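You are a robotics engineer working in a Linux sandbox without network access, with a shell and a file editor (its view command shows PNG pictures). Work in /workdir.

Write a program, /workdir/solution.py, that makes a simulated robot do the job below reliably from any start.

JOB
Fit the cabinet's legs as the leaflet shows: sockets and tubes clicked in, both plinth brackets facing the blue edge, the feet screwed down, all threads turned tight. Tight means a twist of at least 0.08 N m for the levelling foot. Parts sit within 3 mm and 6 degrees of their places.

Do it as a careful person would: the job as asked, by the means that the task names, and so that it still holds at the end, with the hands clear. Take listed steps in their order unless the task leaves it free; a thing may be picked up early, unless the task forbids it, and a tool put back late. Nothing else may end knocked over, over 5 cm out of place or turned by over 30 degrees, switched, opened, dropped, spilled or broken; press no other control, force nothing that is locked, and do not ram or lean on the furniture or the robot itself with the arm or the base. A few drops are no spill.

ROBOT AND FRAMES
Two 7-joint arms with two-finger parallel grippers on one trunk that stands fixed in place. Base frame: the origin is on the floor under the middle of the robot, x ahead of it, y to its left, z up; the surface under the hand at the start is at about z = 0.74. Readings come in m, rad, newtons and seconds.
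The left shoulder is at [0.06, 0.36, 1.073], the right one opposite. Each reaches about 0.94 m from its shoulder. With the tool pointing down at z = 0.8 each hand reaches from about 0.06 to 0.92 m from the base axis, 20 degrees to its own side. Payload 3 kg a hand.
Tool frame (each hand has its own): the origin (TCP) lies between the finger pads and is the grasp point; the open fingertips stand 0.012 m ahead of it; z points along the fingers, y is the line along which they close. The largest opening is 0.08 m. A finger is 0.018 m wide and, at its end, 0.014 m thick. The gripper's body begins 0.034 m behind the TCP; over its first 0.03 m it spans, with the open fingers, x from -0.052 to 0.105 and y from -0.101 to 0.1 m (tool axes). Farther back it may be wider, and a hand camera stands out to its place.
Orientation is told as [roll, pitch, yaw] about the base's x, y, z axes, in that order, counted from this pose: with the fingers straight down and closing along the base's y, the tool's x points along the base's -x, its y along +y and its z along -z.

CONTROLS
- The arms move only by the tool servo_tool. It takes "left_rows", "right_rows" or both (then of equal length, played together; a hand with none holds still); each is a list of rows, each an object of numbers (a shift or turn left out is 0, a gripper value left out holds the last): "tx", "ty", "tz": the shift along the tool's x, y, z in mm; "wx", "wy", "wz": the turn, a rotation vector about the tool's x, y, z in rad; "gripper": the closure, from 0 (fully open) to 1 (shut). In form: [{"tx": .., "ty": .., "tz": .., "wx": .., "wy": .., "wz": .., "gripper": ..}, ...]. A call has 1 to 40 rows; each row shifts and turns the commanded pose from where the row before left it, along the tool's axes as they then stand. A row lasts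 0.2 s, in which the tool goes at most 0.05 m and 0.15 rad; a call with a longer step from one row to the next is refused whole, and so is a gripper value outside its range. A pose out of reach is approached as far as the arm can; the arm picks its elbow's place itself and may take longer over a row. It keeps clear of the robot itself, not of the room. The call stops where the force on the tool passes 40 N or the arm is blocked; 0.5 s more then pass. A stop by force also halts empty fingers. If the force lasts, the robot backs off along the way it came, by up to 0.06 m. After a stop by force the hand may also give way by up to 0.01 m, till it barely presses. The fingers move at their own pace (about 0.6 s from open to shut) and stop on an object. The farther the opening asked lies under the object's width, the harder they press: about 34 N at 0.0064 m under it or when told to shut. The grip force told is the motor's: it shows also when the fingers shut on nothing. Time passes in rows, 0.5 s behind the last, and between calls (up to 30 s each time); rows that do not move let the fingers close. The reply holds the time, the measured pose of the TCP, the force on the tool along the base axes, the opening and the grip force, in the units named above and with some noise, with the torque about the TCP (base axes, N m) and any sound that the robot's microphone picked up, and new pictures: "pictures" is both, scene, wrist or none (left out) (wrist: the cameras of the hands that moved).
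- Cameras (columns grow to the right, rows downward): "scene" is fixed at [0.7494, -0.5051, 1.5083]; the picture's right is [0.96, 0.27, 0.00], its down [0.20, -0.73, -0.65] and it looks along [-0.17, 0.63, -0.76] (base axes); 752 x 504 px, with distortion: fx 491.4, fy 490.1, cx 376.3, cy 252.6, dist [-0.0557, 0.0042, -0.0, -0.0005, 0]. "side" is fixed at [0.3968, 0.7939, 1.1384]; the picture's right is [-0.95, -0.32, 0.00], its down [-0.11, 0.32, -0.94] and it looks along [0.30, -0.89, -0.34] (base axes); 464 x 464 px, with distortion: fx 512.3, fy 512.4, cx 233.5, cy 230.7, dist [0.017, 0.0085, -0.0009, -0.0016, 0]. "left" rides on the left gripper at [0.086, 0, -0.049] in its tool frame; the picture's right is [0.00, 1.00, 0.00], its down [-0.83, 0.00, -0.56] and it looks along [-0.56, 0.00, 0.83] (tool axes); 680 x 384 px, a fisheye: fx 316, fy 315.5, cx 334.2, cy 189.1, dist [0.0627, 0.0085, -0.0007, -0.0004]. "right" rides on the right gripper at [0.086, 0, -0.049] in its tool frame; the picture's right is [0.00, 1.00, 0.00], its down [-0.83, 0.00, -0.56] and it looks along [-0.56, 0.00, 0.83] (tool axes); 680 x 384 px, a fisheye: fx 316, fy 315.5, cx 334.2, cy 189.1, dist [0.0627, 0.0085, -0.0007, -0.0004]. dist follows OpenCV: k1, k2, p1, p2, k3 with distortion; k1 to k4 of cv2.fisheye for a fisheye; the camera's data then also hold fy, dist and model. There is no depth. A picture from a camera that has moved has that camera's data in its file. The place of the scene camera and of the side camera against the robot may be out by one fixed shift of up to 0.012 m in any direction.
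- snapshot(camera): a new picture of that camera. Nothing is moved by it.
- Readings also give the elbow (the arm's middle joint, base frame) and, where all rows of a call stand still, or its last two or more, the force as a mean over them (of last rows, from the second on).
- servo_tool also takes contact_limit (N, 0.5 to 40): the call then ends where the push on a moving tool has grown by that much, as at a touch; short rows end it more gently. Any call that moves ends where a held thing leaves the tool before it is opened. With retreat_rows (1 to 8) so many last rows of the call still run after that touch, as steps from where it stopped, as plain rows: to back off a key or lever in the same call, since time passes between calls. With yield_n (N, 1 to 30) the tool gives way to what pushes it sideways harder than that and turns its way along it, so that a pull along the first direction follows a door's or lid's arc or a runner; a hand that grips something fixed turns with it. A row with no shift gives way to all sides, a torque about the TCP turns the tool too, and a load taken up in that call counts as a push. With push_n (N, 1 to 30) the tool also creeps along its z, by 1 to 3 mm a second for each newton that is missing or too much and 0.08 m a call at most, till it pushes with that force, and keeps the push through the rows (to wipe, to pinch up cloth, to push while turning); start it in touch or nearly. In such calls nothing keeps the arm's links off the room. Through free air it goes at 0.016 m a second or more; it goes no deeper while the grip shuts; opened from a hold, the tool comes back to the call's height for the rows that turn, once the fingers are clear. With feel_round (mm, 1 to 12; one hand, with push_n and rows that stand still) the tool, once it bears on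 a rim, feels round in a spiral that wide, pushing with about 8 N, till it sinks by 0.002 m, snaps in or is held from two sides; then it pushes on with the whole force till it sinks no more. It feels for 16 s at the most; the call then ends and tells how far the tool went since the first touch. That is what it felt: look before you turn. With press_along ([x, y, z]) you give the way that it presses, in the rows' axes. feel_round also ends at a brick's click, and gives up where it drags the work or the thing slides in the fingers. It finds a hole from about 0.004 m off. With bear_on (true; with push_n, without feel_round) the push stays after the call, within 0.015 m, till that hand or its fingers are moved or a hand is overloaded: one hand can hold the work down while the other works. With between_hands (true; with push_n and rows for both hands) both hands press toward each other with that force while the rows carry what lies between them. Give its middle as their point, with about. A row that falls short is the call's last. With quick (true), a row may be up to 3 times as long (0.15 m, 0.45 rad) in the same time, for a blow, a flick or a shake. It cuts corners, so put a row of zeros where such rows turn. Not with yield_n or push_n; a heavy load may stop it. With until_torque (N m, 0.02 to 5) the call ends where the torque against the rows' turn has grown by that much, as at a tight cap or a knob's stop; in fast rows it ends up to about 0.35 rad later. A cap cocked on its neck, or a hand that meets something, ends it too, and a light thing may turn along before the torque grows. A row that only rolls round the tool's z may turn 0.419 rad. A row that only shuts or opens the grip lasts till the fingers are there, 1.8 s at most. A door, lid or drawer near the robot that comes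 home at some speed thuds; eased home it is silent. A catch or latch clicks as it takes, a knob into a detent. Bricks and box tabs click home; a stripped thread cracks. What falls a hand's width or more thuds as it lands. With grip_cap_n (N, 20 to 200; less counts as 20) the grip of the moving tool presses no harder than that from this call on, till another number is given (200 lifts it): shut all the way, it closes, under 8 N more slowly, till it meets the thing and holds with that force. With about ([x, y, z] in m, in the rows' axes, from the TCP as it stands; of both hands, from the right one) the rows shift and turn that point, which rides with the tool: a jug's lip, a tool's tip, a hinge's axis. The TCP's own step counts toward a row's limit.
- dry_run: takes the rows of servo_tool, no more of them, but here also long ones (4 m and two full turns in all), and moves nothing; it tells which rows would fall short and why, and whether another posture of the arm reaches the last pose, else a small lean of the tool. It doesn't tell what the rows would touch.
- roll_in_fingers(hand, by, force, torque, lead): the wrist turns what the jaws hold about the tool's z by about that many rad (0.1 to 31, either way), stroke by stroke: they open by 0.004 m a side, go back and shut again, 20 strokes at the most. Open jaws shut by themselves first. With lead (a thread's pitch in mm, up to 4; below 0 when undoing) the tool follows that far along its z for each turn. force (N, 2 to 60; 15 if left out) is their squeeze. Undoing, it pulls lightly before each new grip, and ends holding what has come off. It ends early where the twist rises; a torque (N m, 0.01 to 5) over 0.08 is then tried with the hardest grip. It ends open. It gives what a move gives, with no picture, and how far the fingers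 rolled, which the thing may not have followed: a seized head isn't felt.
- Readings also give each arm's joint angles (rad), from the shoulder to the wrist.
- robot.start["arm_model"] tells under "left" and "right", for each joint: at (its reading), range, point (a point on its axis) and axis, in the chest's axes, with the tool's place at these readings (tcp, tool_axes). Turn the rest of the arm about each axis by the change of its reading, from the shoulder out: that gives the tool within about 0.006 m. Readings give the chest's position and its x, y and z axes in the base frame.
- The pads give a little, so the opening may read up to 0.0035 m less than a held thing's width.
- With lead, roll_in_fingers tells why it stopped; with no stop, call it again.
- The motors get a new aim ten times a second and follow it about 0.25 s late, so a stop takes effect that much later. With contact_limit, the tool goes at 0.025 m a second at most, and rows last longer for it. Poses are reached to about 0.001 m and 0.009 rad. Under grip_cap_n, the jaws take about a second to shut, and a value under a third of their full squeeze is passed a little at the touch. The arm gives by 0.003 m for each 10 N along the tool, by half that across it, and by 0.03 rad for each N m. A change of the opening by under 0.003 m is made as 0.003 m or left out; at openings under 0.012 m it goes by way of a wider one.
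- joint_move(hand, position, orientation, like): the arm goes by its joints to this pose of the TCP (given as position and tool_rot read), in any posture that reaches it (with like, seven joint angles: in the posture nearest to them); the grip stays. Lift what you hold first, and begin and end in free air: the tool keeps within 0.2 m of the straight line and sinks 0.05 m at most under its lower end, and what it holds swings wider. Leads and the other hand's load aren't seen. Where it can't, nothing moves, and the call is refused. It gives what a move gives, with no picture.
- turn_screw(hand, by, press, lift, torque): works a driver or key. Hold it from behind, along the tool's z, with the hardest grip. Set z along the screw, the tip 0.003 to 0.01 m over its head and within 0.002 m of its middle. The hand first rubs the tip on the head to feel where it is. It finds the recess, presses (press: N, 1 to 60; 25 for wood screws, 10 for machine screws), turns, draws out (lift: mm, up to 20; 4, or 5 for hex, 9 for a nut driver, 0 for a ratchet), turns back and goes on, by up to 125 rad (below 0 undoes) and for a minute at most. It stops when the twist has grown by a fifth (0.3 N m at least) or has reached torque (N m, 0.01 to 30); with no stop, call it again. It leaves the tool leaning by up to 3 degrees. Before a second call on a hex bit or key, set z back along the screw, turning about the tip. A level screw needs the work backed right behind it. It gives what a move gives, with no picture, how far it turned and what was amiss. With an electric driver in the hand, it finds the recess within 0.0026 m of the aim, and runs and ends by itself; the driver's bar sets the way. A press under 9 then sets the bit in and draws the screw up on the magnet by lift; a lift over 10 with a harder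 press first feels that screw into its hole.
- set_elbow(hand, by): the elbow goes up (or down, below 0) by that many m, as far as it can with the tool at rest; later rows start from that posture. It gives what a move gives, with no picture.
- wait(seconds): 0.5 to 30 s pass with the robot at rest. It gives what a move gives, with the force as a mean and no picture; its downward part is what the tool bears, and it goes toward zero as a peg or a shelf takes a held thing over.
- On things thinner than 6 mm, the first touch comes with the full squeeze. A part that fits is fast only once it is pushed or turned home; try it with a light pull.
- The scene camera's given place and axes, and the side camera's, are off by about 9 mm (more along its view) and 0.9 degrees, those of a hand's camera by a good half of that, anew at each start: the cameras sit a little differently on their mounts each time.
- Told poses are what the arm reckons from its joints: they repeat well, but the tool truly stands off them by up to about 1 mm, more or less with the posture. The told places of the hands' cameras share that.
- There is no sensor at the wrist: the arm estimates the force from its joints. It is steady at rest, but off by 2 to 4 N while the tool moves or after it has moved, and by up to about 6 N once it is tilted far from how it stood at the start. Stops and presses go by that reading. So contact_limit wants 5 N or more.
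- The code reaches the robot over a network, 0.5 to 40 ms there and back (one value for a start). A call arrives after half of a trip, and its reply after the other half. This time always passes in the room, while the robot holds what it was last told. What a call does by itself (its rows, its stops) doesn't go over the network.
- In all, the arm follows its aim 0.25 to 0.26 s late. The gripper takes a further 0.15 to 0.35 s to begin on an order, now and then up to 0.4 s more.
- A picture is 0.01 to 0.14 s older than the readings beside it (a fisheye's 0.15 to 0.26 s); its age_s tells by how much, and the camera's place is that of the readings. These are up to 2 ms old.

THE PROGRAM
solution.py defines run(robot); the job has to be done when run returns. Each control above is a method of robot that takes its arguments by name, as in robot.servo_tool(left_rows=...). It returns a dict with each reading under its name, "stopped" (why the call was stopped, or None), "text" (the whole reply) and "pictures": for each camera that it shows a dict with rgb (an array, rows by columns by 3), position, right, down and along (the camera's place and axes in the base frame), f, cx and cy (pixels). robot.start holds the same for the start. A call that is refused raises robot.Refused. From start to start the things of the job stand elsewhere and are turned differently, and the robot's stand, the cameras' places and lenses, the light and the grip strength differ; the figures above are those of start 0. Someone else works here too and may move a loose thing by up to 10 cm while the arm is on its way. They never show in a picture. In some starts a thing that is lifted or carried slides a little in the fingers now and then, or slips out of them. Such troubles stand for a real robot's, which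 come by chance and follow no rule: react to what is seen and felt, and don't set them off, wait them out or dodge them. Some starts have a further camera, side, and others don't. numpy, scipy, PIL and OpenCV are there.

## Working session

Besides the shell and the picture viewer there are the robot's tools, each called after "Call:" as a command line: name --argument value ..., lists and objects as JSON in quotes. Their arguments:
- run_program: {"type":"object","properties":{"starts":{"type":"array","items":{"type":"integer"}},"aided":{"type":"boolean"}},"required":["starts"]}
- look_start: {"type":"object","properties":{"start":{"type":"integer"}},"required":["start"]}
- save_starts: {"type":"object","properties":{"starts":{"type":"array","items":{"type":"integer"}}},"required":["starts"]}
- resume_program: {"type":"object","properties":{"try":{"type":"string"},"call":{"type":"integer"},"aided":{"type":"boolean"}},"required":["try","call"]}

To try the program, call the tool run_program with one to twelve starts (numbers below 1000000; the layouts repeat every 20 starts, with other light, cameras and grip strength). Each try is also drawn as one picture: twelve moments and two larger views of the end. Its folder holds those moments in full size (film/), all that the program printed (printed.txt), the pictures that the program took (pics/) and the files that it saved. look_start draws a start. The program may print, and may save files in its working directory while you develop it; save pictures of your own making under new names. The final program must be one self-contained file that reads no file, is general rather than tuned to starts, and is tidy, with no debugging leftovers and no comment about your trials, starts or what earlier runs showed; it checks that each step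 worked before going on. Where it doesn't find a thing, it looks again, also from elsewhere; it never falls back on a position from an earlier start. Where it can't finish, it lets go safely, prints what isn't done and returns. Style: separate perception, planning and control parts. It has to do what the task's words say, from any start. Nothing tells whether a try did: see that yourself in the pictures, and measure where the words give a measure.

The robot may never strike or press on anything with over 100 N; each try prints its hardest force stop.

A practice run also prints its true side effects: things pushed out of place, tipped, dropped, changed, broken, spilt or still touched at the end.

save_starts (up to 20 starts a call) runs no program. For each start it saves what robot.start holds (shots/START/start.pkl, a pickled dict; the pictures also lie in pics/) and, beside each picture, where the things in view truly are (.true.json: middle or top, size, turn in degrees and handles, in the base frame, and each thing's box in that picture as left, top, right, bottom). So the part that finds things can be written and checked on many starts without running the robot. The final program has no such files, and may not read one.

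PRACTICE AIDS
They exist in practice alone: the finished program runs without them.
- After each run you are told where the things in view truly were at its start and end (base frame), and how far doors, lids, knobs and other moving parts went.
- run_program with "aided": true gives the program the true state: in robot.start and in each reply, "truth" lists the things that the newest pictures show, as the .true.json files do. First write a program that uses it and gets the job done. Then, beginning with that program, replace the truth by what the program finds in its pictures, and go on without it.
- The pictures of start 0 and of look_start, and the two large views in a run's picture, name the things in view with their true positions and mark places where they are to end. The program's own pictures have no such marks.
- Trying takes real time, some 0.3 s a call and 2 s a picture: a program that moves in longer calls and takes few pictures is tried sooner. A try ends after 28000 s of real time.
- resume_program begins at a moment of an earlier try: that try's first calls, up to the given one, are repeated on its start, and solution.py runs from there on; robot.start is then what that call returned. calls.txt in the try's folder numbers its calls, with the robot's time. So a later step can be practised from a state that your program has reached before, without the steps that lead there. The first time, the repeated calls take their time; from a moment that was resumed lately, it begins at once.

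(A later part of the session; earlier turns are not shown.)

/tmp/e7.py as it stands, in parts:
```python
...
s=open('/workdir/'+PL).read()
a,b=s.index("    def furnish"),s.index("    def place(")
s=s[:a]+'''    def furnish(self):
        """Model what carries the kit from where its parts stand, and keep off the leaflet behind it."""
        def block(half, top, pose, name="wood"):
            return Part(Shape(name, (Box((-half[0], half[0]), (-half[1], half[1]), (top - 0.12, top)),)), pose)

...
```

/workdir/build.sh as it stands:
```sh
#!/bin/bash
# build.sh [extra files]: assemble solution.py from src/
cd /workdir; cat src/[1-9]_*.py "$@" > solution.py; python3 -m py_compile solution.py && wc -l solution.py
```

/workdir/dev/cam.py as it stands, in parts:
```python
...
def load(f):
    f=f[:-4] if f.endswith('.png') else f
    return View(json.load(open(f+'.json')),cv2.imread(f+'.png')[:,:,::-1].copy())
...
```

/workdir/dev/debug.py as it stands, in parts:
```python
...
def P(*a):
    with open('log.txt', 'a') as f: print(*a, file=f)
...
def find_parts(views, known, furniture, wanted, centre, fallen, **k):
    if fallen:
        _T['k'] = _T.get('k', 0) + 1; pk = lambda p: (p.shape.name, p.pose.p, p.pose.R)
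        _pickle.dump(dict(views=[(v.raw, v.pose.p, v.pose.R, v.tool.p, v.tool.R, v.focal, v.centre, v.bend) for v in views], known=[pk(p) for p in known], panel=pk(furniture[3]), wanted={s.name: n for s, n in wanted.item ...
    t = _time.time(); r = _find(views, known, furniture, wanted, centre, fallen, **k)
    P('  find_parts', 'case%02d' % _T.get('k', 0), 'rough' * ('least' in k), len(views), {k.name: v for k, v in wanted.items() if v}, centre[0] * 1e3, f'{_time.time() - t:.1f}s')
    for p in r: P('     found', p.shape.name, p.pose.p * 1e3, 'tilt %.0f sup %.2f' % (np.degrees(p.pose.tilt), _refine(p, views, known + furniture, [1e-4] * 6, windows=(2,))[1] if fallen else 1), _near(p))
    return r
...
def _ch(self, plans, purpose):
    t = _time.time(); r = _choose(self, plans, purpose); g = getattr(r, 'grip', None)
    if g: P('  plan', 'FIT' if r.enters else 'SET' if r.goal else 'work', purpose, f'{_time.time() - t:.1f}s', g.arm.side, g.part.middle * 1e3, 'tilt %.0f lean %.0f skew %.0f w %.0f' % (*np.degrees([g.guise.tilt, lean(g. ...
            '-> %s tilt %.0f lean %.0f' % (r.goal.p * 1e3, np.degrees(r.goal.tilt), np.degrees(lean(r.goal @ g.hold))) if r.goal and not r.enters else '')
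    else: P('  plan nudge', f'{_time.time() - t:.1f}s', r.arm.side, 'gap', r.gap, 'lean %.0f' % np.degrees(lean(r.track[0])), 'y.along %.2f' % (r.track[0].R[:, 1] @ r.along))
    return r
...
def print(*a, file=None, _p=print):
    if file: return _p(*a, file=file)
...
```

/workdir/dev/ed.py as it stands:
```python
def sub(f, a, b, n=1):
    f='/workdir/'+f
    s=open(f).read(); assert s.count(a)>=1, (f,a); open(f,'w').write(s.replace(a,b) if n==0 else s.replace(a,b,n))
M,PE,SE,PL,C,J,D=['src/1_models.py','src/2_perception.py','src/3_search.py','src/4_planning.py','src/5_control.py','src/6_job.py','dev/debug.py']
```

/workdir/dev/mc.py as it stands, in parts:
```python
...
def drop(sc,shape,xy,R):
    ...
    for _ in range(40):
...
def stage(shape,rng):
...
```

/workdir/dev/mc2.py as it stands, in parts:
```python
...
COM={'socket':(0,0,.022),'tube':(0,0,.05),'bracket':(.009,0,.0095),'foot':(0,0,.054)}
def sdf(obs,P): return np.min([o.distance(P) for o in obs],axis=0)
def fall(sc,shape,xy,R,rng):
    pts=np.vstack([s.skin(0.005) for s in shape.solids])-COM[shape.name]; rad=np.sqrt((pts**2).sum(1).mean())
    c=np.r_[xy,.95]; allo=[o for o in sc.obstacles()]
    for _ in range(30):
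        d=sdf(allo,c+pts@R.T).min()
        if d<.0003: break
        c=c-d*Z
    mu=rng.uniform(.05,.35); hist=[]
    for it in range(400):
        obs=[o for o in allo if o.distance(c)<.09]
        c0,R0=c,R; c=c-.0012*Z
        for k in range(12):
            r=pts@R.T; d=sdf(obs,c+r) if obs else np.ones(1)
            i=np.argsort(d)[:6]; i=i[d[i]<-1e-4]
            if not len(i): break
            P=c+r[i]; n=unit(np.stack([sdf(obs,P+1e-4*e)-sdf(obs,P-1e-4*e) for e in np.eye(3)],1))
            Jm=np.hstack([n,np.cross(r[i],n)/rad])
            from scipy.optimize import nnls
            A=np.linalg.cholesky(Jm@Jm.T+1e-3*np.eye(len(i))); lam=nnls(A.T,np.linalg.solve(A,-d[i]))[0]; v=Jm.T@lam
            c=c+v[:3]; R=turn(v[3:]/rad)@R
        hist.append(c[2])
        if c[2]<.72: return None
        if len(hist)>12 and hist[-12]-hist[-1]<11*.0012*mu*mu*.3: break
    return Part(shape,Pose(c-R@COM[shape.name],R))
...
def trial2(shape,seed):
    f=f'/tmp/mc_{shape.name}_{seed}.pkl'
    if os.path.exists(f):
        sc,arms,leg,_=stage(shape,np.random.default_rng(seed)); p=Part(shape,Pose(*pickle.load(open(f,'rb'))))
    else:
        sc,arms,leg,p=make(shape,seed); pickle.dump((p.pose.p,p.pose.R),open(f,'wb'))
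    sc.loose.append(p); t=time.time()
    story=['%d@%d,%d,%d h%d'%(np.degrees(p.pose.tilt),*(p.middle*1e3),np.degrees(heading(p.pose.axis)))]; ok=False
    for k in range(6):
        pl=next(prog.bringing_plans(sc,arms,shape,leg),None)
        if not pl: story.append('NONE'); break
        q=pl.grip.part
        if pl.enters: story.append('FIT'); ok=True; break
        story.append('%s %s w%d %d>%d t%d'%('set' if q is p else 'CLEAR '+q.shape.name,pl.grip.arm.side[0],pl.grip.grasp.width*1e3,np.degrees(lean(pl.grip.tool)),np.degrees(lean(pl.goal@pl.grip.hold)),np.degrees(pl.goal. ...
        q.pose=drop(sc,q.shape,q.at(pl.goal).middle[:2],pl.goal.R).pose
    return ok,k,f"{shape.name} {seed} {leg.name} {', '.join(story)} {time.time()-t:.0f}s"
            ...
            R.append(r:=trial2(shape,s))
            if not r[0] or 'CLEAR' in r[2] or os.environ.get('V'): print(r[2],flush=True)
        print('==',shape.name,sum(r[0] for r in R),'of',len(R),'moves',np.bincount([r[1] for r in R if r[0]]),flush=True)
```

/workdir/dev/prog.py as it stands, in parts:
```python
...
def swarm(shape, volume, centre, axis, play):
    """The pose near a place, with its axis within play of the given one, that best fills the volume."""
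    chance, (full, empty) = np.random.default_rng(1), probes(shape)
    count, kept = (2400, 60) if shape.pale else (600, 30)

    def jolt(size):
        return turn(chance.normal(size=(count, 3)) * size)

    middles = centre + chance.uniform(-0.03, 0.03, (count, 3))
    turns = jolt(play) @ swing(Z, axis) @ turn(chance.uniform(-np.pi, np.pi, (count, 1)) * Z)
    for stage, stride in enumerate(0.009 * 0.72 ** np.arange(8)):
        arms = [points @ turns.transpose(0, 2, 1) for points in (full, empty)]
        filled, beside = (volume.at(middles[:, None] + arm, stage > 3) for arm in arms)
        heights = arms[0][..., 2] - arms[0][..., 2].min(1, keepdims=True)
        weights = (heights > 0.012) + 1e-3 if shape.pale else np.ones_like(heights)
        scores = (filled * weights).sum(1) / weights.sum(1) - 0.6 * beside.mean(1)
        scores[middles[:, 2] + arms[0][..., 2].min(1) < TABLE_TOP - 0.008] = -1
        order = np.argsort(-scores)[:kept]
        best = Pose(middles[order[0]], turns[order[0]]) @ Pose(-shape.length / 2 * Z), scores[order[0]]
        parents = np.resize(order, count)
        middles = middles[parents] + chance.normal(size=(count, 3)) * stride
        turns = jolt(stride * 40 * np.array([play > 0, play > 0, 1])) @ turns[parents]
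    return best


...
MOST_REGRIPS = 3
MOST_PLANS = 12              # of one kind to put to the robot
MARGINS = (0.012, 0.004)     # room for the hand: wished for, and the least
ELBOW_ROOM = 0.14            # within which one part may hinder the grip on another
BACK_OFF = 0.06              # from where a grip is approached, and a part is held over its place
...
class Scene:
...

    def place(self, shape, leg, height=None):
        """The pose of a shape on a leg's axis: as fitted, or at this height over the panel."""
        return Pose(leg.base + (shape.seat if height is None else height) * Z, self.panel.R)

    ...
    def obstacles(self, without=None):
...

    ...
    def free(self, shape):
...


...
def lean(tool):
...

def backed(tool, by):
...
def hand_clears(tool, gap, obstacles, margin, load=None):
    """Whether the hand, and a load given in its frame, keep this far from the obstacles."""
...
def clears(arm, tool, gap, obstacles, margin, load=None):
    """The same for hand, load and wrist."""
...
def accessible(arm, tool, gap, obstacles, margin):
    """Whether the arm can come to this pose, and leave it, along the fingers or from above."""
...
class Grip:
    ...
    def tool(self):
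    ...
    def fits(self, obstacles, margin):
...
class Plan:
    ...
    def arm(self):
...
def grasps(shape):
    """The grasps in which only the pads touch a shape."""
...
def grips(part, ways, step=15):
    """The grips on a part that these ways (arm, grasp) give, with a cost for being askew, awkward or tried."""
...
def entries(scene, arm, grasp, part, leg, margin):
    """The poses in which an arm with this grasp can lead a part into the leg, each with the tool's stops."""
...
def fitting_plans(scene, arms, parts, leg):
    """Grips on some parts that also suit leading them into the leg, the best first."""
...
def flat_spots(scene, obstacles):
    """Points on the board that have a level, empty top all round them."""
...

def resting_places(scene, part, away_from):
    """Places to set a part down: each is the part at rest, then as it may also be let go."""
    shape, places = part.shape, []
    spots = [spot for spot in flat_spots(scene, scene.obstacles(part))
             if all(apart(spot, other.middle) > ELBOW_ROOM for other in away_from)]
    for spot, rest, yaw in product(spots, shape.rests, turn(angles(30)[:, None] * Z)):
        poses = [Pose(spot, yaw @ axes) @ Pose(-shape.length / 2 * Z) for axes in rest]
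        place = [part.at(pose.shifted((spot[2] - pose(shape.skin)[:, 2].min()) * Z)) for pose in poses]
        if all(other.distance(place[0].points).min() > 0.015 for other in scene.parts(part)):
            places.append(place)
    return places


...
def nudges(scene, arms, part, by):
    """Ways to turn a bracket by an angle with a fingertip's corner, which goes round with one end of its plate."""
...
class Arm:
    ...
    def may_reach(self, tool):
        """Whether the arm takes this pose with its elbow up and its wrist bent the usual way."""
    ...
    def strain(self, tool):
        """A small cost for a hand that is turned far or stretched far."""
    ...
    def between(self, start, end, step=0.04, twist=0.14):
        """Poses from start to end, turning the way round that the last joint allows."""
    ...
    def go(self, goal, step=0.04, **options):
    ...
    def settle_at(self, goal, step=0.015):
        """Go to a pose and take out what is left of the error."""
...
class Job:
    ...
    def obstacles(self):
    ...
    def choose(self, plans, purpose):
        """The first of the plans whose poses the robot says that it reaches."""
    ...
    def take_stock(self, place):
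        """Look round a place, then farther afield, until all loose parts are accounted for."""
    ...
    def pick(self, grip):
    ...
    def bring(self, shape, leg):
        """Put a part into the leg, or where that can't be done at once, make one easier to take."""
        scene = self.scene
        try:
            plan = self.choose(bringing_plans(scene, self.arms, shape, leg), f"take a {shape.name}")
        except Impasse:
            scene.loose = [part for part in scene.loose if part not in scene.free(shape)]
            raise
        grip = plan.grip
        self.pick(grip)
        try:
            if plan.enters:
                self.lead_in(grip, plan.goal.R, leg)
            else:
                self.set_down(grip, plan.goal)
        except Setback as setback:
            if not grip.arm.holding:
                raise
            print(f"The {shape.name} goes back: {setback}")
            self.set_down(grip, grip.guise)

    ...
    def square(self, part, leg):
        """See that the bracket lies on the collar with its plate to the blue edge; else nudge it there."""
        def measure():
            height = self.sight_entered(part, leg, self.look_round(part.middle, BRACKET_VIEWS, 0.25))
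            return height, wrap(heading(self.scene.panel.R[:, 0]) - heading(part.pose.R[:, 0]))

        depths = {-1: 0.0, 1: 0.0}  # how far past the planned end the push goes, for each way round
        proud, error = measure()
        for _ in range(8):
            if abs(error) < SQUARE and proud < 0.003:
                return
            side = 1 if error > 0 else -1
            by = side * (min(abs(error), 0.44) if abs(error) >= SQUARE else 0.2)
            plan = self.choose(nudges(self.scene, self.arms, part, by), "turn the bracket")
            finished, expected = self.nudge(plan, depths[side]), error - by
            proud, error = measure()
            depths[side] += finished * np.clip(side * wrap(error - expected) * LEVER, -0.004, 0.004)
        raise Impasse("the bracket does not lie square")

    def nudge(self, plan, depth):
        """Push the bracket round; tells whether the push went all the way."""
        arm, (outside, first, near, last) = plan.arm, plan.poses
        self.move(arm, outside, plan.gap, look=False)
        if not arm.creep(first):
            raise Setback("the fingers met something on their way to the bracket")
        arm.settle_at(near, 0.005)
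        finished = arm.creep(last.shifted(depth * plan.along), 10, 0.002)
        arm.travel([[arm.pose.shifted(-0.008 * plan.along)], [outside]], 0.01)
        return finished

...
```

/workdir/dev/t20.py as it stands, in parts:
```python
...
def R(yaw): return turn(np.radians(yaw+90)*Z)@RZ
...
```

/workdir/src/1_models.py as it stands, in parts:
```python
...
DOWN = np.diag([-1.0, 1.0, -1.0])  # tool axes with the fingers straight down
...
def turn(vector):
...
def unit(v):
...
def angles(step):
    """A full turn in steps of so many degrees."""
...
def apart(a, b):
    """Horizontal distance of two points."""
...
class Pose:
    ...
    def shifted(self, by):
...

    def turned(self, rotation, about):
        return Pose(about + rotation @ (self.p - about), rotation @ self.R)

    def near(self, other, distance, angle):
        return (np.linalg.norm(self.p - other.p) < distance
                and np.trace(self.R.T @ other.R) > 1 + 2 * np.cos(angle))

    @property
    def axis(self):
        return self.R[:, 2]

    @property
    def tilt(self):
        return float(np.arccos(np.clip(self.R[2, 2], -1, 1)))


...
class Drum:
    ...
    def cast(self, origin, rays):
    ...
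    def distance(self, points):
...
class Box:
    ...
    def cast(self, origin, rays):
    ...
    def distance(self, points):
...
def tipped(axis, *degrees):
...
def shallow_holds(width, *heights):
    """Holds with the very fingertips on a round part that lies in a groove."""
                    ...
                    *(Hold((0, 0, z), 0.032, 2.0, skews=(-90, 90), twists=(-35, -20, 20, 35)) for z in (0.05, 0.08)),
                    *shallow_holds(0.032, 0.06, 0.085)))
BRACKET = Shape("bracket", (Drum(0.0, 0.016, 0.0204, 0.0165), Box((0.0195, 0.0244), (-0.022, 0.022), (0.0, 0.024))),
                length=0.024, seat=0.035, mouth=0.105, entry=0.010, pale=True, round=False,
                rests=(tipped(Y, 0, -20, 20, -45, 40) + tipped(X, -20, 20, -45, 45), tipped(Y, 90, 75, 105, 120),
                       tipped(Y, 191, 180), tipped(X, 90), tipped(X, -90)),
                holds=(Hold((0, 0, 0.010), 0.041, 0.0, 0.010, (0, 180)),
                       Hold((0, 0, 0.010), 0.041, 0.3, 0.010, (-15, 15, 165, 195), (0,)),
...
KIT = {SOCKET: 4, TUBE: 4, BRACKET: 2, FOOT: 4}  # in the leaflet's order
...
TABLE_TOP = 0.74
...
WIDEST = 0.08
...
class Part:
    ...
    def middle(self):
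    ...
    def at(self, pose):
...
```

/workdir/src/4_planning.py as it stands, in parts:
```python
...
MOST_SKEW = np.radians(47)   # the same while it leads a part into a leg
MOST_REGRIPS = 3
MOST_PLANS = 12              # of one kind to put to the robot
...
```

```bash
cd /workdir/dev; cat > t29.py <<'EOF'
from mc2 import *
from collections import Counter
for a in sys.argv[1:]:
    shape=[s for s in KIT if s.name[0]==a[0]][0]; seed=int(a[1:])
    sc,arms,leg,_=stage(shape,np.random.default_rng(seed)); p=Part(shape,Pose(*pickle.load(open(f'/tmp/mc_{shape.name}_{seed}.pkl','rb')))); sc.loose.append(p)
    ob=sc.obstacles(p); G=grips(p,list(product(arms,grasps(shape)))); F=[g for g in G if g.fits(ob,.004)]
    print(a,p.middle*1e3,'axis',p.pose.axis,'x',p.pose.R[:,0],'grips',len(G),'fit',len(F),Counter((g.arm.side[0],round(g.grasp.width*1e3),round(np.degrees(lean(g.hold)))) for g in F))
    C=Counter()
    for g in G:
        bl=[o.shape.name+str((o.pose.p[:2]*1e3).round().astype(int)) for o in ob if not g.fits([o],.004)]
        if len(set(b[b.index('['):] for b in bl))==1: C[round(g.grasp.width*1e3),tuple(bl)]+=1
    print('    ',C.most_common(8))
EOF
python3 t29.py f3 f14 f16 b8 b9 b21 b28 t16
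```

```text
f3 [ 595.32 -117.19  785.85] axis [0.88 0.1  0.46] x [ 0.46 -0.36 -0.81] grips 171 fit 0 Counter()
     [((56, ('tube[575 -50]', 'bracket[575 -50]', 'foot[575 -50]')), 8), ((32, ('socket[575 -50]', 'tube[575 -50]', 'bracket[575 -50]', 'foot[575 -50]')), 6), ((56, ('tube[575 -50]', 'foot[575 -50]')), 5), ((12, ('tube[575 -50]', 'foot[575 -50]')), 2), ((56, ('foot[755 -50]',)), 2), ((12, ('foot[575 -50]',)), 1), ((12, ('socket[575 -50]', 'tube[575 -50]', 'bracket[575 -50]', 'foot[575 -50]')), 1), ((12, ('tube[575 -50]', 'bracket[575 -50]', 'foot[575 -50]')), 1)]
f14 [558.11  17.86 796.03] axis [ 0.54 -0.8   0.27] x [-0.59 -0.59 -0.56] grips 242 fit 0 Counter()
     [((56, ('tube[575 -50]', 'bracket[575 -50]')), 21), ((32, ('tube[575 -50]', 'bracket[575 -50]')), 9), ((56, ('socket[575 -50]', 'tube[575 -50]', 'bracket[575 -50]')), 8), ((32, ('tube[575 150]', 'foot[575 150]')), 8), ((32, ('foot[575 150]',)), 6), ((32, ('tube[575 -50]',)), 5), ((21, ('foot[575 150]',)), 4), ((12, ('tube[575 -50]',)), 4)]
f16 [586.09 -99.07 793.77] axis [ 0.87 -0.45  0.21] x [-0.49 -0.84  0.23] grips 245 fit 0 Counter()
     [((32, ('tube[575 -50]', 'bracket[575 -50]', 'foot[575 -50]')), 18), ((21, ('socket[575 -50]', 'tube[575 -50]', 'bracket[575 -50]', 'foot[575 -50]')), 16), ((32, ('tube[575 -50]', 'foot[575 -50]')), 14), ((56, ('tube[575 -50]', 'bracket[575 -50]', 'foot[575 -50]')), 6), ((56, ('wood[ 585 -208]',)), 6), ((56, ('foot[575 -50]',)), 4), ((32, ('socket[575 -50]', 'tube[575 -50]', 'bracket[575 -50]', 'foot[575 -50]')), 4), ((12, ('tube[575 -50]', 'foot[575 -50]')), 3)]
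b8 [672.69 -93.21 796.72] axis [0.64 0.77 0.05] x [ 0.77 -0.64  0.04] grips 20 fit 0 Counter()
     [((45, ('tube[575 -50]',)), 4), ((45, ('socket[755 -50]', 'tube[755 -50]')), 1)]
b9 [ 706.27 -165.7   765.96] axis [ 0.2  -0.03 -0.98] x [ 0.97 -0.14  0.2 ] grips 69 fit 0 Counter()
     [((44, ('socket[755 -50]', 'tube[755 -50]')), 3), ((41, ('socket[755 -50]', 'tube[755 -50]')), 2)]
b21 [690.93 -86.98 800.56] axis [-0.76 -0.65  0.01] x [-0.01 -0.01 -1.  ] grips 38 fit 0 Counter()
     [((16, ('tube[755 -50]',)), 6), ((41, ('tube[755 -50]',)), 4), ((16, ('tube[575 -50]', 'bracket[575 -50]')), 1)]
b28 [ 719.28 -127.08  772.04] axis [-0.    0.52 -0.85] x [0.   0.85 0.52] grips 53 fit 0 Counter()
     [((41, ('foot[ 630 -163]',)), 2), ((44, ('foot[ 630 -163]',)), 1), ((11, ('tube[755 -50]',)), 1)]
t16 [733.36 228.81 774.  ] axis [ 1.   -0.06  0.  ] x [-0.05 -0.95  0.29] grips 464 fit 0 Counter()
     [((32, ('wood[665  50]', 'panel[665  50]', 'wood[665  50]', 'wood[665  50]')), 8), ((32, ('tube[755 150]',)), 4), ((53, ('wood[665  50]', 'panel[665  50]', 'wood[665  50]')), 2), ((53, ('panel[665  50]', 'wood[665  50]')), 2), ((53, ('wood[665  50]', 'panel[665  50]')), 2), ((32, ('wood[715 263]',)), 2), ((32, ('wood[665  50]', 'panel[665  50]', 'wood[665  50]')), 2)]
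```

```bash
cd /workdir; cat > /tmp/e8.py <<'EOF'
import sys; sys.path.insert(0,'/workdir/dev')
from ed import *
sub(M,"*shallow_holds(0.032, 0.06, 0.085)","*shallow_holds(0.032, 0.06, 0.08, 0.093)")
s=open('/workdir/'+PL).read()
a=s.index("def resting_places")
s=s[:a]+'''def resting_places(scene, part, rests, away_from):
    """Places to set a part down: each is the part at rest, then as it may also be let go."""
    shape, places = part.shape, []
    spots = [spot for spot in flat_spots(scene, scene.obstacles(part))
             if all(apart(spot, other.middle) > ELBOW_ROOM for other in away_from)]
    for spot, rest, yaw in product(spots, rests, turn(angles(30)[:, None] * Z)):
        poses = [Pose(spot, yaw @ axes) @ Pose(-shape.length / 2 * Z) for axes in rest]
        place = [part.at(pose.shifted((spot[2] - pose(shape.skin)[:, 2].min()) * Z)) for pose in poses]
        if all(other.distance(place[0].points).min() > 0.015 for other in scene.parts(part)):
            places.append(place)
    return places


def setting_down_plans(scene, arms, part, leg, away_from=()):
    """Moves after which a part can be taken for the leg, at once or after as few more as may be.

    The search goes backward from the grasps that suit the leg: to the places where those can
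    be taken, to the grasps that can leave a part there, and so on. Failing that, the part is
    only brought into the open as it lies.
    """
    obstacles, margin = scene.obstacles(part), np.mean(MARGINS)
    ways = list(product(arms, grasps(part.shape)))
    starts = {}
    for least, grip in product(MARGINS, cheapest(grips(part, ways))):
        if (grip.arm, grip.grasp) not in starts and grip.fits(obstacles, least):
            starts[grip.arm, grip.grasp] = grip
    if not starts:
        return

    def releases(place, by):
        return (end for end in cheapest(grip for pose in place for grip in grips(pose, by, 90))
                if end.fits(obstacles, margin))

    def plans(place):
        for end in islice(releases(place, starts), 1):
            yield Plan(starts[end.arm, end.grasp], end.guise, (end.tool.shifted(0.04 * Z), end.tool))

    places = {place[0]: place for place in resting_places(scene, part, part.shape.rests, away_from)}
    useful = [way for way in ways if any(entries(scene, *way, part, leg, margin))]
    for _ in range(MOST_REGRIPS):
        reached = []
        for grip in cheapest(grip for pose in places for grip in grips(pose, useful, 90)):
            if grip.part in places and grip.fits(obstacles, margin):
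                reached.append(places.pop(grip.part))
                yield from plans(reached[-1])
        ways, useful = [way for way in ways if way not in useful], []
        for place in reached:
            useful += {(end.arm, end.grasp): 0 for end in releases(place, [way for way in ways if way not in useful])}
    for place in resting_places(scene, part, [[part.pose.R]], [part, *away_from]):
        yield from plans(place)


def clearing_plans(scene, arms, part, leg):
    """Moves that set aside a loose neighbour, first the one that bars the most grips on a part."""
    neighbours = [other for shape in KIT for other in scene.free(shape)
                  if other is not part and apart(other.middle, part.middle) < ELBOW_ROOM]
    fixed = [thing for thing in scene.obstacles(part) if thing not in neighbours]
    options = [grip for grip in grips(part, product(arms, grasps(part.shape))) if grip.fits(fixed, min(MARGINS))]
    barred = {other: sum(not grip.fits([other], min(MARGINS)) for grip in options) for other in neighbours}
    for other in sorted(filter(barred.get, neighbours), key=barred.get, reverse=True):
        yield from islice(setting_down_plans(scene, arms, other, leg, [part]), MOST_PLANS)


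# ---- pushing with a fingertip ----

LEVER = 0.018    # from the middle of a bracket's plate to where it is pushed


@dataclass
class Push:
    arm: "Arm"
    gap: float
    track: list      # the tool's poses: off the part, nearly at it, and at the end
    along: np.ndarray
    cost: float

    @property
    def poses(self):
        return [backed(self.track[0], BACK_OFF), *self.track]


def pushes(scene, arms, part, spots, along, margins):
    """Ways to take a fingertip's leading corner through three spots, the best first."""
    options, obstacles = [], scene.obstacles(part)
    for gap, leaning, toward, roll in product((0.0, WIDEST), np.radians((15, 30, 45, 55)), angles(15), angles(30)):
        axes = turn(toward * Z) @ turn(leaning * Y) @ turn(roll * Z) @ DOWN
        corners = np.array(list(product((-0.009, 0.009), (-gap / 2 - 0.014, gap / 2 + 0.014), (0.012,)))) @ axes.T
        track = [Pose(spot - corners[np.argmax(corners @ along)], axes) for spot in spots]
        cost = 0.5 * leaning ** 2 + abs(axes[:, 1] @ along) + 0.5 * (gap > 0)
        options += [Push(arm, gap, track, along, cost + arm.strain(track[-1]))
                    for arm in arms if arm.may_reach(track[-1])]
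    for margin, push in product(margins, cheapest(options)):
        arm, gap, (first, near, last) = push.arm, push.gap, push.track
        way = arm.between(last.shifted(0.002 * along), near, 0.015)
        if (all(clears(arm, pose, gap, obstacles, margin) for pose in way) and hand_clears(near, gap, [part], 0.001)
                and accessible(arm, first, gap, obstacles + [part], margin)):
            yield push


def turning_pushes(scene, arms, part, by):
    """Pushes that turn a bracket on its leg by an angle, going round with one end of its plate."""
    goal, beyond = (part.at(part.pose.turned(turn(angle * Z), part.pose.p)) for angle in (by, by + 0.15 * np.sign(by)))
    end, along = BRACKET.solids[-1].high * (1, 0, 0.6) + np.sign(by) * LEVER * Y, -goal.pose.R[:, 0]
    spots = [part.pose(end * (1, 0.5, 1) + 0.014 * X), part.pose(end * (1, 0.8, 1) + 0.003 * X), goal.pose(end)]
    return (push for push in pushes(scene, arms, part, spots, along, MARGINS)
            if hand_clears(push.track[-1].shifted(-0.002 * along), push.gap, [goal, beyond], 0.001))


def freeing_pushes(scene, arms, part):
    """Pushes that slide a part which no grip gets at toward more room, without taking it near the board's edge."""
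    def room(shift):
        return min(ELBOW_ROOM, *(apart(other.middle, part.middle + shift) for other in scene.parts(part)))

    def slides(shift):
        inside = scene.board.distance(np.r_[(part.middle + shift)[:2], TABLE_TOP - 0.04]) < -0.03
        return inside and all(thing.distance(part.points + share * shift).min() > -0.003
                              for thing, share in product(scene.obstacles(part), (0.25, 0.5, 0.75, 1)))

    shifts = [length * turn(angle * Z)[:, 0] for length in (0.06, 0.03) for angle in angles(20)]
    shifts = [shift for shift in shifts if room(shift) > room(0) + 0.01 and slides(shift)]
    for shift, rise in product(sorted(shifts, key=room, reverse=True)[:6], (0.002, 0.010)):
        along = unit(shift)
        behind = part.middle + rise * Z - 0.1 * along
        touch = behind + min(part.cast(behind, along[None])[0], 0.1) * along
        spots = [touch - 0.012 * along, touch - 0.005 * along, touch + shift]
        yield from islice(pushes(scene, arms, part, spots, along, MARGINS[-1:]), 3)


def bringing_plans(scene, arms, shape, leg):
    """Moves toward getting a part into the leg. Fallen parts come first, as they may lie in the way."""
    for upright in (False, True):
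        parts = [part for part in scene.free(shape) if part.upright == upright]
        yield from islice(fitting_plans(scene, arms, parts, leg), MOST_PLANS)
        for part in parts:
            yield from islice(setting_down_plans(scene, arms, part, leg), MOST_PLANS)
    for part in scene.free(shape):
        yield from clearing_plans(scene, arms, part, leg)
        yield from freeing_pushes(scene, arms, part)
'''
open('/workdir/'+PL,'w').write(s)
sub(PL,'''    def place(self''','''    @property
    def board(self):
        return self.furniture[0]

    def place(self''')
sub(J,"self.choose(nudges(","self.choose(turning_pushes(")
sub(J,'''        grip = plan.grip
        self.pick(grip)
''','''        if isinstance(plan, Push):
            self.nudge(plan, 0.0)
            return self.take_stock(plan.track[-1].p)
        grip = plan.grip
        self.pick(grip)
''')
sub(J,'"""Push the bracket round; tells','"""Push a part with a fingertip, so much past the planned end; tells')
sub(J,"on their way to the bracket\")\n        arm.settle_at(near","on their way to a push\")\n        arm.settle_at(near")
sub('dev/mc2.py',"        q=pl.grip.part\n","""        if isinstance(pl,Push):
            sh=pl.track[2].p-pl.track[1].p-.005*pl.along; story.append('PUSH %s gap %d lean %d'%((sh[:2]*1e3).round(),pl.gap*1e3,np.degrees(lean(pl.track[0])))); sc.loose.remove(p)
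            p=fall(sc,shape,p.pose(np.array(COM[shape.name]))[:2]+sh[:2],p.pose.R,np.random.default_rng(0),p.pose(np.array(COM[shape.name]))[2]+.003); sc.loose.append(p); continue
        q=pl.grip.part
""")
sub('dev/mc2.py',"def fall(sc,shape,xy,R,rng):","def fall(sc,shape,xy,R,rng,z=.95):")
sub('dev/mc2.py',"c=np.r_[xy,.95]","c=np.r_[xy,z]")
sub('dev/mc2.py',"range(6)","range(8)")
sub('dev/mc2.py',"'CLEAR' in r[2] or","'CLEAR' in r[2] or 'PUSH' in r[2] or")
EOF
python3 /tmp/e8.py; cd dev; export OMP_NUM_THREADS=1; (timeout 570 python3 mc2.py f 3 14 16 > /tmp/o1 2>&1; python3 mc2.py t 16 3 29 >> /tmp/o1 2>&1 &  timeout 570 python3 mc2.py b 8 9 21 28 > /tmp/o2 2>&1; wait); cat /tmp/o1 /tmp/o2
```

```text
foot 3 leg 4 62@595,-117,785 h6, PUSH [60.  0.] gap 0 lean 15, set l w56 5>0 t75, FIT 2s
foot 14 leg 1 74@558,17,796 h-56, PUSH [ 5. 30.] gap 80 lean 45, set l w56 0>0 t75, FIT 12s
foot 16 leg 2 77@586,-99,793 h-27, PUSH [60.  0.] gap 0 lean 29, set l w32 14>0 t75, FIT 4s
== foot 3 of 3 moves [0 0 3]
tube 3 leg 4 98@691,-128,781 h-17, CLEAR foot l w56 29>29 t59, set l w32 6>0 t75, set l w32 30>59 t0, FIT 7s
tube 29 leg 4 90@720,-134,773 h-166, CLEAR foot l w56 29>29 t59, set r w32 15>0 t89, set l w32 29>59 t0, FIT 7s
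== tube 3 of 3 moves [0 1 0 2]
bracket 8 leg 2 87@672,-93,796 h50, NONE 0s
bracket 9 leg 1 168@706,-165,765 h-9, CLEAR foot l w56 29>29 t59, CLEAR foot l w56 29>29 t59, set r w41 11>11 t168, NONE 14s
bracket 21 leg 2 89@690,-86,800 h-139, PUSH [ 30. -52.] gap 0 lean 15, CLEAR foot l w56 29>29 t59, set r w41 1>4 t39, FIT 3s
bracket 28 leg 2 148@719,-127,772 h90, CLEAR foot l w56 29>29 t59, set r w41 1>1 t148, NONE 20s
== bracket 1 of 4 moves [0 0 0 1]
```

```bash
cd /workdir/dev; cat > t30.py <<'EOF'
from mc2 import *
from collections import Counter
shape=BRACKET; seed=28
sc,arms,leg,_=stage(shape,np.random.default_rng(seed)); p=Part(shape,Pose(*pickle.load(open(f'/tmp/mc_{shape.name}_{seed}.pkl','rb')))); sc.loose.append(p)
for k in range(3):
    ob=sc.obstacles(p); G=grips(p,list(product(arms,grasps(shape)))); F=[g for g in G if g.fits(ob,.004)]
    print(p.middle*1e3,'tilt',np.degrees(p.pose.tilt),'fit',len(F),Counter((g.arm.side[0],round(g.grasp.width*1e3),round(np.degrees(lean(g.hold)))) for g in F))
    print('spots',np.array(flat_spots(sc,ob))*1e3)
    pl=next(prog.bringing_plans(sc,arms,shape,leg),None)
    if not pl: break
    q=pl.grip.part; q.pose=drop(sc,q.shape,q.at(pl.goal).middle[:2],pl.goal.R).pose; print(q.shape.name,q.middle*1e3)
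ways=list(product(arms,grasps(shape)))
U=[w for w in ways if any(entries(sc,*w,p,leg,.008))]; print('useful',Counter((a.side[0],round(g.width*1e3),round(np.degrees(lean(g.hold)))) for a,g in U))
for r,rest in enumerate(shape.rests):
    PLc=resting_places(sc,p,[rest],())
    for j in range(len(rest)):
        print(r,j,'tilt %.0f'%np.degrees(PLc[0][j].pose.tilt),sorted(Counter((round(g.grasp.width*1e3),round(np.degrees(lean(g.hold)))) for pl in PLc for g in grips(pl[j],ways) if g.fits(ob,.008)).items()))
EOF
python3 t30.py
```

```text
[ 719.28 -127.08  772.04] tilt 148.3802692269737 fit 0 Counter()
spots [[655.    50.   776.  ]
 [685.    10.   776.  ]
 [715.    50.   776.  ]
 [625.    90.   776.  ]
 [625.    10.   776.  ]
 [655.   130.   776.  ]
 [655.   -30.   776.  ]
 [595.   290.   771.97]]
foot [595. 290. 792.]
[ 719.28 -127.08  772.04] tilt 148.3802692269737 fit 3 Counter({('r', 41, 165): 1, ('r', 41, 150): 1, ('r', 44, 165): 1})
spots [[655.  50. 776.]
 [685.  10. 776.]
 [715.  50. 776.]
 [625.  90. 776.]
 [625.  10. 776.]
 [655. 130. 776.]
 [655. -30. 776.]]
bracket [655.    50.   783.93]
[655.    50.   783.93] tilt 168.65739057283776 fit 38 Counter({('l', 7, 180): 10, ('r', 7, 180): 10, ('l', 41, 180): 2, ('l', 41, 165): 2, ('l', 44, 180): 2, ('l', 44, 165): 2, ('r', 41, 180): 2, ('r', 41, 165): 2, ('r', 44, 180): 2, ('r', 44, 165): 2, ('l', 11, 180): 1, ('r', 11, 180): 1})
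spots [[655.  50. 776.]
 [685.  10. 776.]
 [715.  50. 776.]
 [625.  90. 776.]
 [625.  10. 776.]
 [655. 130. 776.]
 [655. -30. 776.]]
useful Counter({('l', 41, 0): 6, ('r', 41, 0): 6, ('l', 41, 15): 4, ('l', 44, 15): 4, ('r', 41, 15): 4, ('r', 44, 15): 4, ('l', 41, 30): 2, ('l', 45, 45): 2, ('l', 45, 30): 2, ('l', 45, 15): 2, ('l', 44, 45): 2, ('l', 44, 30): 2, ('l', 44, 0): 2, ('r', 41, 30): 2, ('r', 45, 15): 2, ('r', 44, 0): 2, ('r', 44, 30): 2, ('l', 41, 45): 1, ('l', 45, 0): 1, ('r', 45, 30): 1, ('r', 45, 0): 1})
0 0 tilt 0 [((7, 0), 732), ((11, 0), 47), ((41, 0), 140), ((41, 15), 76), ((41, 30), 4), ((44, 0), 45), ((44, 15), 54), ((44, 30), 5), ((45, 0), 56), ((45, 15), 70)]
0 1 tilt 20 [((7, 0), 151), ((11, 0), 42), ((41, 0), 68), ((41, 15), 48), ((41, 30), 48), ((41, 45), 17), ((44, 0), 25), ((44, 15), 56), ((44, 30), 40), ((44, 45), 22), ((44, 60), 1)]
0 2 tilt 20 [((7, 0), 402), ((41, 0), 76), ((41, 15), 48), ((41, 30), 48), ((41, 45), 17), ((44, 0), 16), ((44, 15), 45), ((44, 30), 42), ((44, 45), 18)]
0 3 tilt 45 [((7, 0), 4), ((41, 0), 2), ((41, 15), 12), ((41, 30), 41), ((41, 45), 56), ((41, 60), 38), ((41, 75), 8), ((44, 15), 33), ((44, 30), 47), ((44, 45), 50), ((44, 60), 39), ((44, 75), 16), ((44, 90), 1)]
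0 4 tilt 40 [((7, 0), 4), ((41, 0), 1), ((41, 15), 21), ((41, 30), 48), ((41, 45), 68), ((41, 60), 33), ((44, 15), 3), ((44, 30), 40), ((44, 45), 50), ((44, 60), 19), ((44, 75), 2)]
0 5 tilt 20 [((7, 0), 243), ((11, 0), 19), ((45, 0), 21), ((45, 15), 62), ((45, 30), 53), ((45, 45), 19)]
0 6 tilt 20 [((7, 0), 241), ((11, 0), 21), ((45, 0), 22), ((45, 15), 61), ((45, 30), 54), ((45, 45), 16), ((45, 60), 1)]
0 7 tilt 45 [((7, 0), 3), ((11, 0), 1), ((45, 0), 1), ((45, 15), 13), ((45, 30), 53), ((45, 45), 66), ((45, 60), 42), ((45, 75), 8)]
0 8 tilt 45 [((7, 0), 1), ((11, 0), 3), ((45, 0), 1), ((45, 15), 11), ((45, 30), 47), ((45, 45), 66), ((45, 60), 46), ((45, 75), 10)]
1 0 tilt 90 [((16, 90), 108), ((41, 45), 1), ((41, 60), 12), ((41, 75), 41), ((41, 90), 58), ((41, 105), 38), ((41, 120), 10)]
1 1 tilt 75 [((16, 90), 64), ((41, 30), 1), ((41, 45), 12), ((41, 60), 44), ((41, 75), 58), ((41, 90), 38), ((41, 105), 10), ((41, 120), 1)]
1 2 tilt 105 [((16, 90), 71), ((41, 60), 1), ((41, 75), 12), ((41, 90), 45), ((41, 105), 58), ((41, 120), 38), ((41, 135), 10), ((41, 150), 1)]
1 3 tilt 120 [((16, 90), 31), ((41, 75), 1), ((41, 90), 12), ((41, 105), 45), ((41, 120), 58), ((41, 135), 38), ((41, 150), 10), ((41, 165), 1)]
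2 0 tilt 169 [((7, 180), 550), ((11, 180), 52), ((41, 150), 18), ((41, 165), 59), ((41, 180), 44), ((44, 165), 41)]
2 1 tilt 180 [((7, 180), 784), ((11, 180), 58), ((41, 150), 6), ((41, 165), 72), ((41, 180), 54), ((44, 180), 45), ((45, 150), 7), ((45, 165), 72), ((45, 180), 58)]
3 0 tilt 90 [((16, 90), 4), ((45, 45), 1), ((45, 60), 11), ((45, 75), 47), ((45, 90), 69), ((45, 105), 46), ((45, 120), 9)]
4 0 tilt 90 [((16, 90), 4), ((45, 45), 1), ((45, 60), 13), ((45, 75), 53), ((45, 90), 69), ((45, 105), 42), ((45, 120), 8)]
```

```bash
cd /workdir; cat > /tmp/e9.py <<'EOF'
import sys; sys.path.insert(0,'/workdir/dev')
from ed import *
sub(M,"tipped(Y, 90, 75, 105, 120),","tipped(Y, 90, 75, 110, 125),")
sub(PL,"obstacles, margin = scene.obstacles(part), np.mean(MARGINS)","obstacles, margin = scene.obstacles(part), 1.5 * min(MARGINS)")
sub(D,"    else: P('  plan nudge',","    else: P('  plan nudge', purpose, (r.track[2].p - r.track[1].p) * 1e3,")
sub(D,"panel=pk(furniture[3])","panel=pk([f for f in furniture if f.shape.name == 'panel'][0])")
EOF
python3 /tmp/e9.py; ./build.sh dev/debug.py dev/faults.py; cd dev; export OMP_NUM_THREADS=1; timeout 500 python3 mc2.py b 9 28 & timeout 500 python3 t26.py | grep -c None; python3 t19.py; wait
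```

```text
2065 solution.py
0
All four legs are fitted.
225 2.8144845962524414
bracket 9 leg 1 168@706,-165,765 h-9, CLEAR foot l w56 29>29 t59, CLEAR foot l w56 29>29 t59, set r w41 11>11 t168, NONE 13s
bracket 28 leg 2 148@719,-127,772 h90, CLEAR foot l w56 29>29 t59, set r w41 1>1 t148, NONE 19s
== bracket 0 of 2 moves []Traceback (most recent call last):
  File "/workdir/dev/t26.py", line 1, in <module>
    from t20 import *
  File "/workdir/dev/t20.py", line 1, in <module>
    from mc import *
  File "/workdir/dev/mc.py", line 1, in <module>
    from lib import *
  File "/workdir/dev/lib.py", line 7, in <module>
    np.set_printoptions(precision=2,suppress=True,linewidth=170)
    ^^
NameError: name 'np' is not defined
```

```bash
cd /workdir/dev; sed -i 's/g.fits(ob,.008)/g.fits(ob,.006)/; s/round(np.degrees(lean(g.hold)))) for pl in PLc/round(np.degrees(np.arctan2(g.hold.axis[0],-g.hold.axis[2]))),int(g.hold.R[1,1]>0)) for pl in PLc/; s/for r,rest in enumerate(shape.rests):/for r,rest in list(enumerate(shape.rests))[1:3]:/' t30.py; python3 t30.py | tail -6
```

```text
1 0 tilt 90 [((16, 90, 0), 135), ((41, 45, 1), 2), ((41, 60, 0), 6), ((41, 60, 1), 7), ((41, 75, 0), 32), ((41, 75, 1), 31), ((41, 90, 0), 44), ((41, 90, 1), 44), ((41, 105, 0), 28), ((41, 105, 1), 27), ((41, 120, 0), 8), ((41, 120, 1), 5), ((41, 135, 0), 1)]
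1 1 tilt 75 [((16, 90, 0), 90), ((41, 30, 1), 2), ((41, 45, 0), 6), ((41, 45, 1), 7), ((41, 60, 0), 32), ((41, 60, 1), 31), ((41, 75, 0), 44), ((41, 75, 1), 44), ((41, 90, 0), 28), ((41, 90, 1), 27), ((41, 105, 0), 8), ((41, 105, 1), 5), ((41, 120, 0), 2)]
1 2 tilt 110 [((16, 90, 0), 83), ((41, 75, 0), 4), ((41, 75, 1), 7), ((41, 90, 0), 25), ((41, 90, 1), 26), ((41, 105, 0), 44), ((41, 105, 1), 40), ((41, 120, 0), 32), ((41, 120, 1), 33), ((41, 135, 0), 23), ((41, 135, 1), 16), ((41, 150, 0), 4)]
1 3 tilt 125 [((41, 90, 0), 4), ((41, 90, 1), 7), ((41, 105, 0), 25), ((41, 105, 1), 30), ((41, 120, 0), 43), ((41, 120, 1), 39), ((41, 135, 0), 32), ((41, 135, 1), 37), ((41, 150, 0), 23), ((41, 150, 1), 16), ((41, 165, 0), 3)]
2 0 tilt 169 [((7, -180, 1), 333), ((7, 180, 0), 343), ((11, -180, 1), 65), ((41, -180, 0), 25), ((41, -165, 0), 30), ((41, -165, 1), 35), ((41, -150, 0), 17), ((41, -150, 1), 10), ((41, -135, 0), 1), ((41, 165, 0), 6), ((41, 165, 1), 7), ((41, 180, 1), 28), ((44, -180, 0), 29), ((44, -165, 0), 29), ((44, -165, 1), 23), ((44, 180, 1), 29)]
2 1 tilt 180 [((7, -180, 1), 469), ((7, 180, 0), 462), ((11, -180, 1), 80), ((41, -180, 0), 41), ((41, -165, 0), 24), ((41, -165, 1), 23), ((41, -150, 0), 5), ((41, -150, 1), 4), ((41, 150, 0), 2), ((41, 150, 1), 3), ((41, 165, 0), 21), ((41, 165, 1), 22), ((41, 180, 1), 41), ((44, -180, 0), 29), ((44, 180, 1), 23), ((45, -180, 1), 38), ((45, 180, 1), 122)]
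```

```bash
cd /workdir; cat > /tmp/e10.py <<'EOF'
import sys; sys.path.insert(0,'/workdir/dev')
from ed import *
sub(PL,'''        place = [part.at(pose.shifted((spot[2] - pose(shape.skin)[:, 2].min()) * Z)) for pose in poses]
''','''        levels = [spot[2] + 0.008 * (not pose.near(poses[0], 1, 0.55)) for pose in poses]  # steep ones need room
        place = [part.at(pose.shifted((z - pose(shape.skin)[:, 2].min()) * Z)) for pose, z in zip(poses, levels)]
''')
EOF
python3 /tmp/e10.py; ./build.sh dev/debug.py dev/faults.py; cd dev; export OMP_NUM_THREADS=1; timeout 500 python3 mc2.py b 9 28 & sleep 2; timeout 500 python3 t26.py | grep -c None; wait
```

```text
2066 solution.py
0
bracket 9 leg 1 168@706,-165,765 h-9, CLEAR foot l w56 29>29 t59, CLEAR foot l w56 29>29 t59, set r w41 11>11 t168, NONE 14s
bracket 28 leg 2 148@719,-127,772 h90, CLEAR foot l w56 29>29 t59, set r w41 1>1 t148, NONE 18s
== bracket 0 of 2 moves []Traceback (most recent call last):
  File "/workdir/dev/t26.py", line 9, in <module>
    r=next(nudges(sc,arms,p,-np.clip(np.radians(yaw),-.44,.44)),None)
           ^^^^^^
NameError: name 'nudges' is not defined
```

```bash
cd /workdir/dev; sed -i 's/nudges(/turning_pushes(/' t26.py; cat > t31.py <<'EOF'
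from mc2 import *
from collections import Counter
shape=BRACKET
sc,arms,leg,_=stage(shape,np.random.default_rng(28)); p=Part(shape,Pose(*pickle.load(open(f'/tmp/mc_{shape.name}_28.pkl','rb')))); sc.loose.append(p)
for k in range(2):
    pl=next(prog.bringing_plans(sc,arms,shape,leg),None); q=pl.grip.part; q.pose=drop(sc,q.shape,q.at(pl.goal).middle[:2],pl.goal.R).pose
ob=sc.obstacles(p); ways=list(product(arms,grasps(shape))); nm=lambda a,g:(a.side[0],round(g.width*1e3),round(np.degrees(np.arctan2(g.hold.axis[0],-g.hold.axis[2]))),int(g.hold.R[1,1]>0))
print('starts',sorted({nm(g.arm,g.grasp) for g in grips(p,ways) if g.fits(ob,.004)}))
places={pl[0]:pl for pl in resting_places(sc,p,shape.rests,())}; useful=[w for w in ways if any(entries(sc,*w,p,leg,.006))]
for _ in range(4):
    print('useful',sorted({nm(*w) for w in useful})); reached=[]
    for g in cheapest(g for pose in places for g in grips(pose,useful,90)):
        if g.part in places and g.fits(ob,.006): reached.append(places.pop(g.part))
    print('reached',Counter(round(np.degrees(r[0].pose.tilt)) for r in reached))
    ways,useful=[w for w in ways if w not in useful],[]
    for pl in reached:
        useful+={(e.arm,e.grasp):0 for q in pl for e in grips(q,[w for w in ways if w not in useful],90) if e.fits(ob,.006)}
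EOF
python3 t31.py
```

```text
starts [('l', 7, -180, 1), ('l', 7, 180, 0), ('l', 41, -165, 0), ('l', 41, -165, 1), ('l', 41, -150, 0), ('l', 44, -165, 0), ('l', 44, -150, 0), ('r', 7, -180, 1), ('r', 7, 180, 0), ('r', 41, -165, 0), ('r', 41, -165, 1), ('r', 41, -150, 0), ('r', 44, -165, 0), ('r', 44, -150, 0)]
useful [('l', 41, -15, 0), ('l', 41, -15, 1), ('l', 41, 0, 0), ('l', 41, 0, 1), ('l', 41, 15, 0), ('l', 41, 15, 1), ('l', 41, 30, 0), ('l', 41, 30, 1), ('l', 41, 45, 0), ('l', 44, -15, 0), ('l', 44, -15, 1), ('l', 44, 0, 0), ('l', 44, 0, 1), ('l', 44, 15, 0), ('l', 44, 15, 1), ('l', 44, 30, 0), ('l', 44, 30, 1), ('l', 44, 45, 0), ('l', 44, 45, 1), ('l', 45, 0, 1), ('r', 41, -30, 0), ('r', 41, -30, 1), ('r', 41, -15, 0), ('r', 41, -15, 1), ('r', 41, 0, 0), ('r', 41, 0, 1), ('r', 41, 15, 0), ('r', 41, 15, 1), ('r', 44, -30, 0), ('r', 44, -30, 1), ('r', 44, -15, 0), ('r', 44, -15, 1), ('r', 44, 0, 0), ('r', 44, 0, 1), ('r', 44, 15, 0), ('r', 44, 15, 1), ('r', 45, 0, 1)]
reached Counter({0: 76, 90: 1})
useful [('l', 7, 0, 0), ('l', 7, 0, 1), ('l', 11, 0, 1), ('l', 41, -75, 0), ('l', 41, -75, 1), ('l', 41, -60, 0), ('l', 41, -60, 1), ('l', 41, -45, 0), ('l', 41, -45, 1), ('l', 41, -30, 0), ('l', 41, -30, 1), ('l', 41, 45, 1), ('l', 41, 60, 0), ('l', 41, 60, 1), ('l', 41, 75, 0), ('l', 41, 75, 1), ('l', 44, -75, 0), ('l', 44, -75, 1), ('l', 44, -60, 0), ('l', 44, -60, 1), ('l', 44, -45, 0), ('l', 44, -45, 1), ('l', 44, -30, 0), ('l', 44, -30, 1), ('l', 44, 60, 0), ('l', 44, 60, 1), ('l', 44, 75, 0), ('l', 45, -45, 1), ('l', 45, 0, 1), ('r', 7, 0, 0), ('r', 7, 0, 1), ('r', 11, 0, 1), ('r', 41, -90, 1), ('r', 41, -75, 0), ('r', 41, -75, 1), ('r', 41, -60, 0), ('r', 41, -60, 1), ('r', 41, -45, 0), ('r', 41, -45, 1), ('r', 41, 30, 0), ('r', 41, 30, 1), ('r', 41, 45, 0), ('r',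 41, 45, 1), ('r', 41, 60, 0), ('r', 41, 60, 1), ('r', 41, 75, 0), ('r', 41, 75, 1), ('r', 44, -90, 1), ('r', 44, -75, 0), ('r', 44, -75, 1), ('r', 44, -60, 0), ('r', 44, -60, 1), ('r', 44, -45, 0), ('r', 44, -45, 1), ('r', 44, 30, 0), ('r', 44, 30, 1), ('r', 44, 45, 0), ('r', 44, 45, 1), ('r', 44, 60, 0), ('r', 44, 60, 1), ('r', 44, 75, 0), ('r', 45, 0, 1)]
reached Counter({90: 102, 0: 8})
useful [('l', 16, 90, 0), ('l', 41, -90, 1), ('l', 41, 90, 0), ('l', 41, 90, 1), ('l', 41, 105, 0), ('l', 41, 105, 1), ('l', 41, 120, 0), ('l', 41, 120, 1), ('l', 41, 135, 0), ('l', 41, 135, 1), ('l', 41, 150, 0), ('l', 41, 150, 1), ('l', 44, -90, 1), ('l', 44, 135, 0), ('l', 44, 135, 1), ('l', 44, 150, 0), ('l', 45, -180, 1), ('l', 45, 45, 1), ('l', 45, 180, 1), ('r', 16, 90, 0), ('r', 41, 90, 0), ('r', 41, 90, 1), ('r', 41, 105, 0), ('r', 41, 105, 1), ('r', 41, 120, 0), ('r', 41, 120, 1), ('r', 41, 135, 0), ('r', 41, 135, 1), ('r', 41, 150, 0), ('r', 41, 150, 1), ('r', 44, 135, 0), ('r', 44, 135, 1), ('r', 44, 150, 0), ('r', 45, -180, 1), ('r', 45, -45, 1), ('r', 45, 45, 1), ('r', 45, 180, 1)]
reached Counter({90: 76})
useful [('l', 16, 90, 0), ('l', 16, 90, 1), ('l', 41, 165, 0), ('l', 44, 150, 1), ('l', 44, 165, 0), ('l', 45, 180, 1), ('r', 16, 90, 1), ('r', 41, 165, 0), ('r', 44, 150, 1), ('r', 44, 165, 0), ('r', 45, -180, 1)]
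reached Counter({169: 4, 90: 1})
```

```bash
cd /workdir; sed -i 's/^MOST_REGRIPS = 3/MOST_REGRIPS = 4/' src/4_planning.py; ./build.sh dev/debug.py dev/faults.py; cd dev; export OMP_NUM_THREADS=1; timeout 500 python3 mc2.py b 9 28 & sleep 2; timeout 500 python3 t26.py | grep -c None; wait
```

```text
2066 solution.py
bracket 9 leg 1 168@706,-165,765 h-9, CLEAR foot l w56 29>29 t59, CLEAR foot l w56 29>29 t59, set r w41 11>11 t168, NONE 19s
1
bracket 28 leg 2 148@719,-127,772 h90, CLEAR foot l w56 29>29 t59, set r w41 1>1 t148, set l w6 11>0 t180, set r w41 26>39 t125, set r w41 0>0 t89, set l w41 29>19 t39, FIT 45s
== bracket 1 of 2 moves [0 0 0 0 0 0 1]
```

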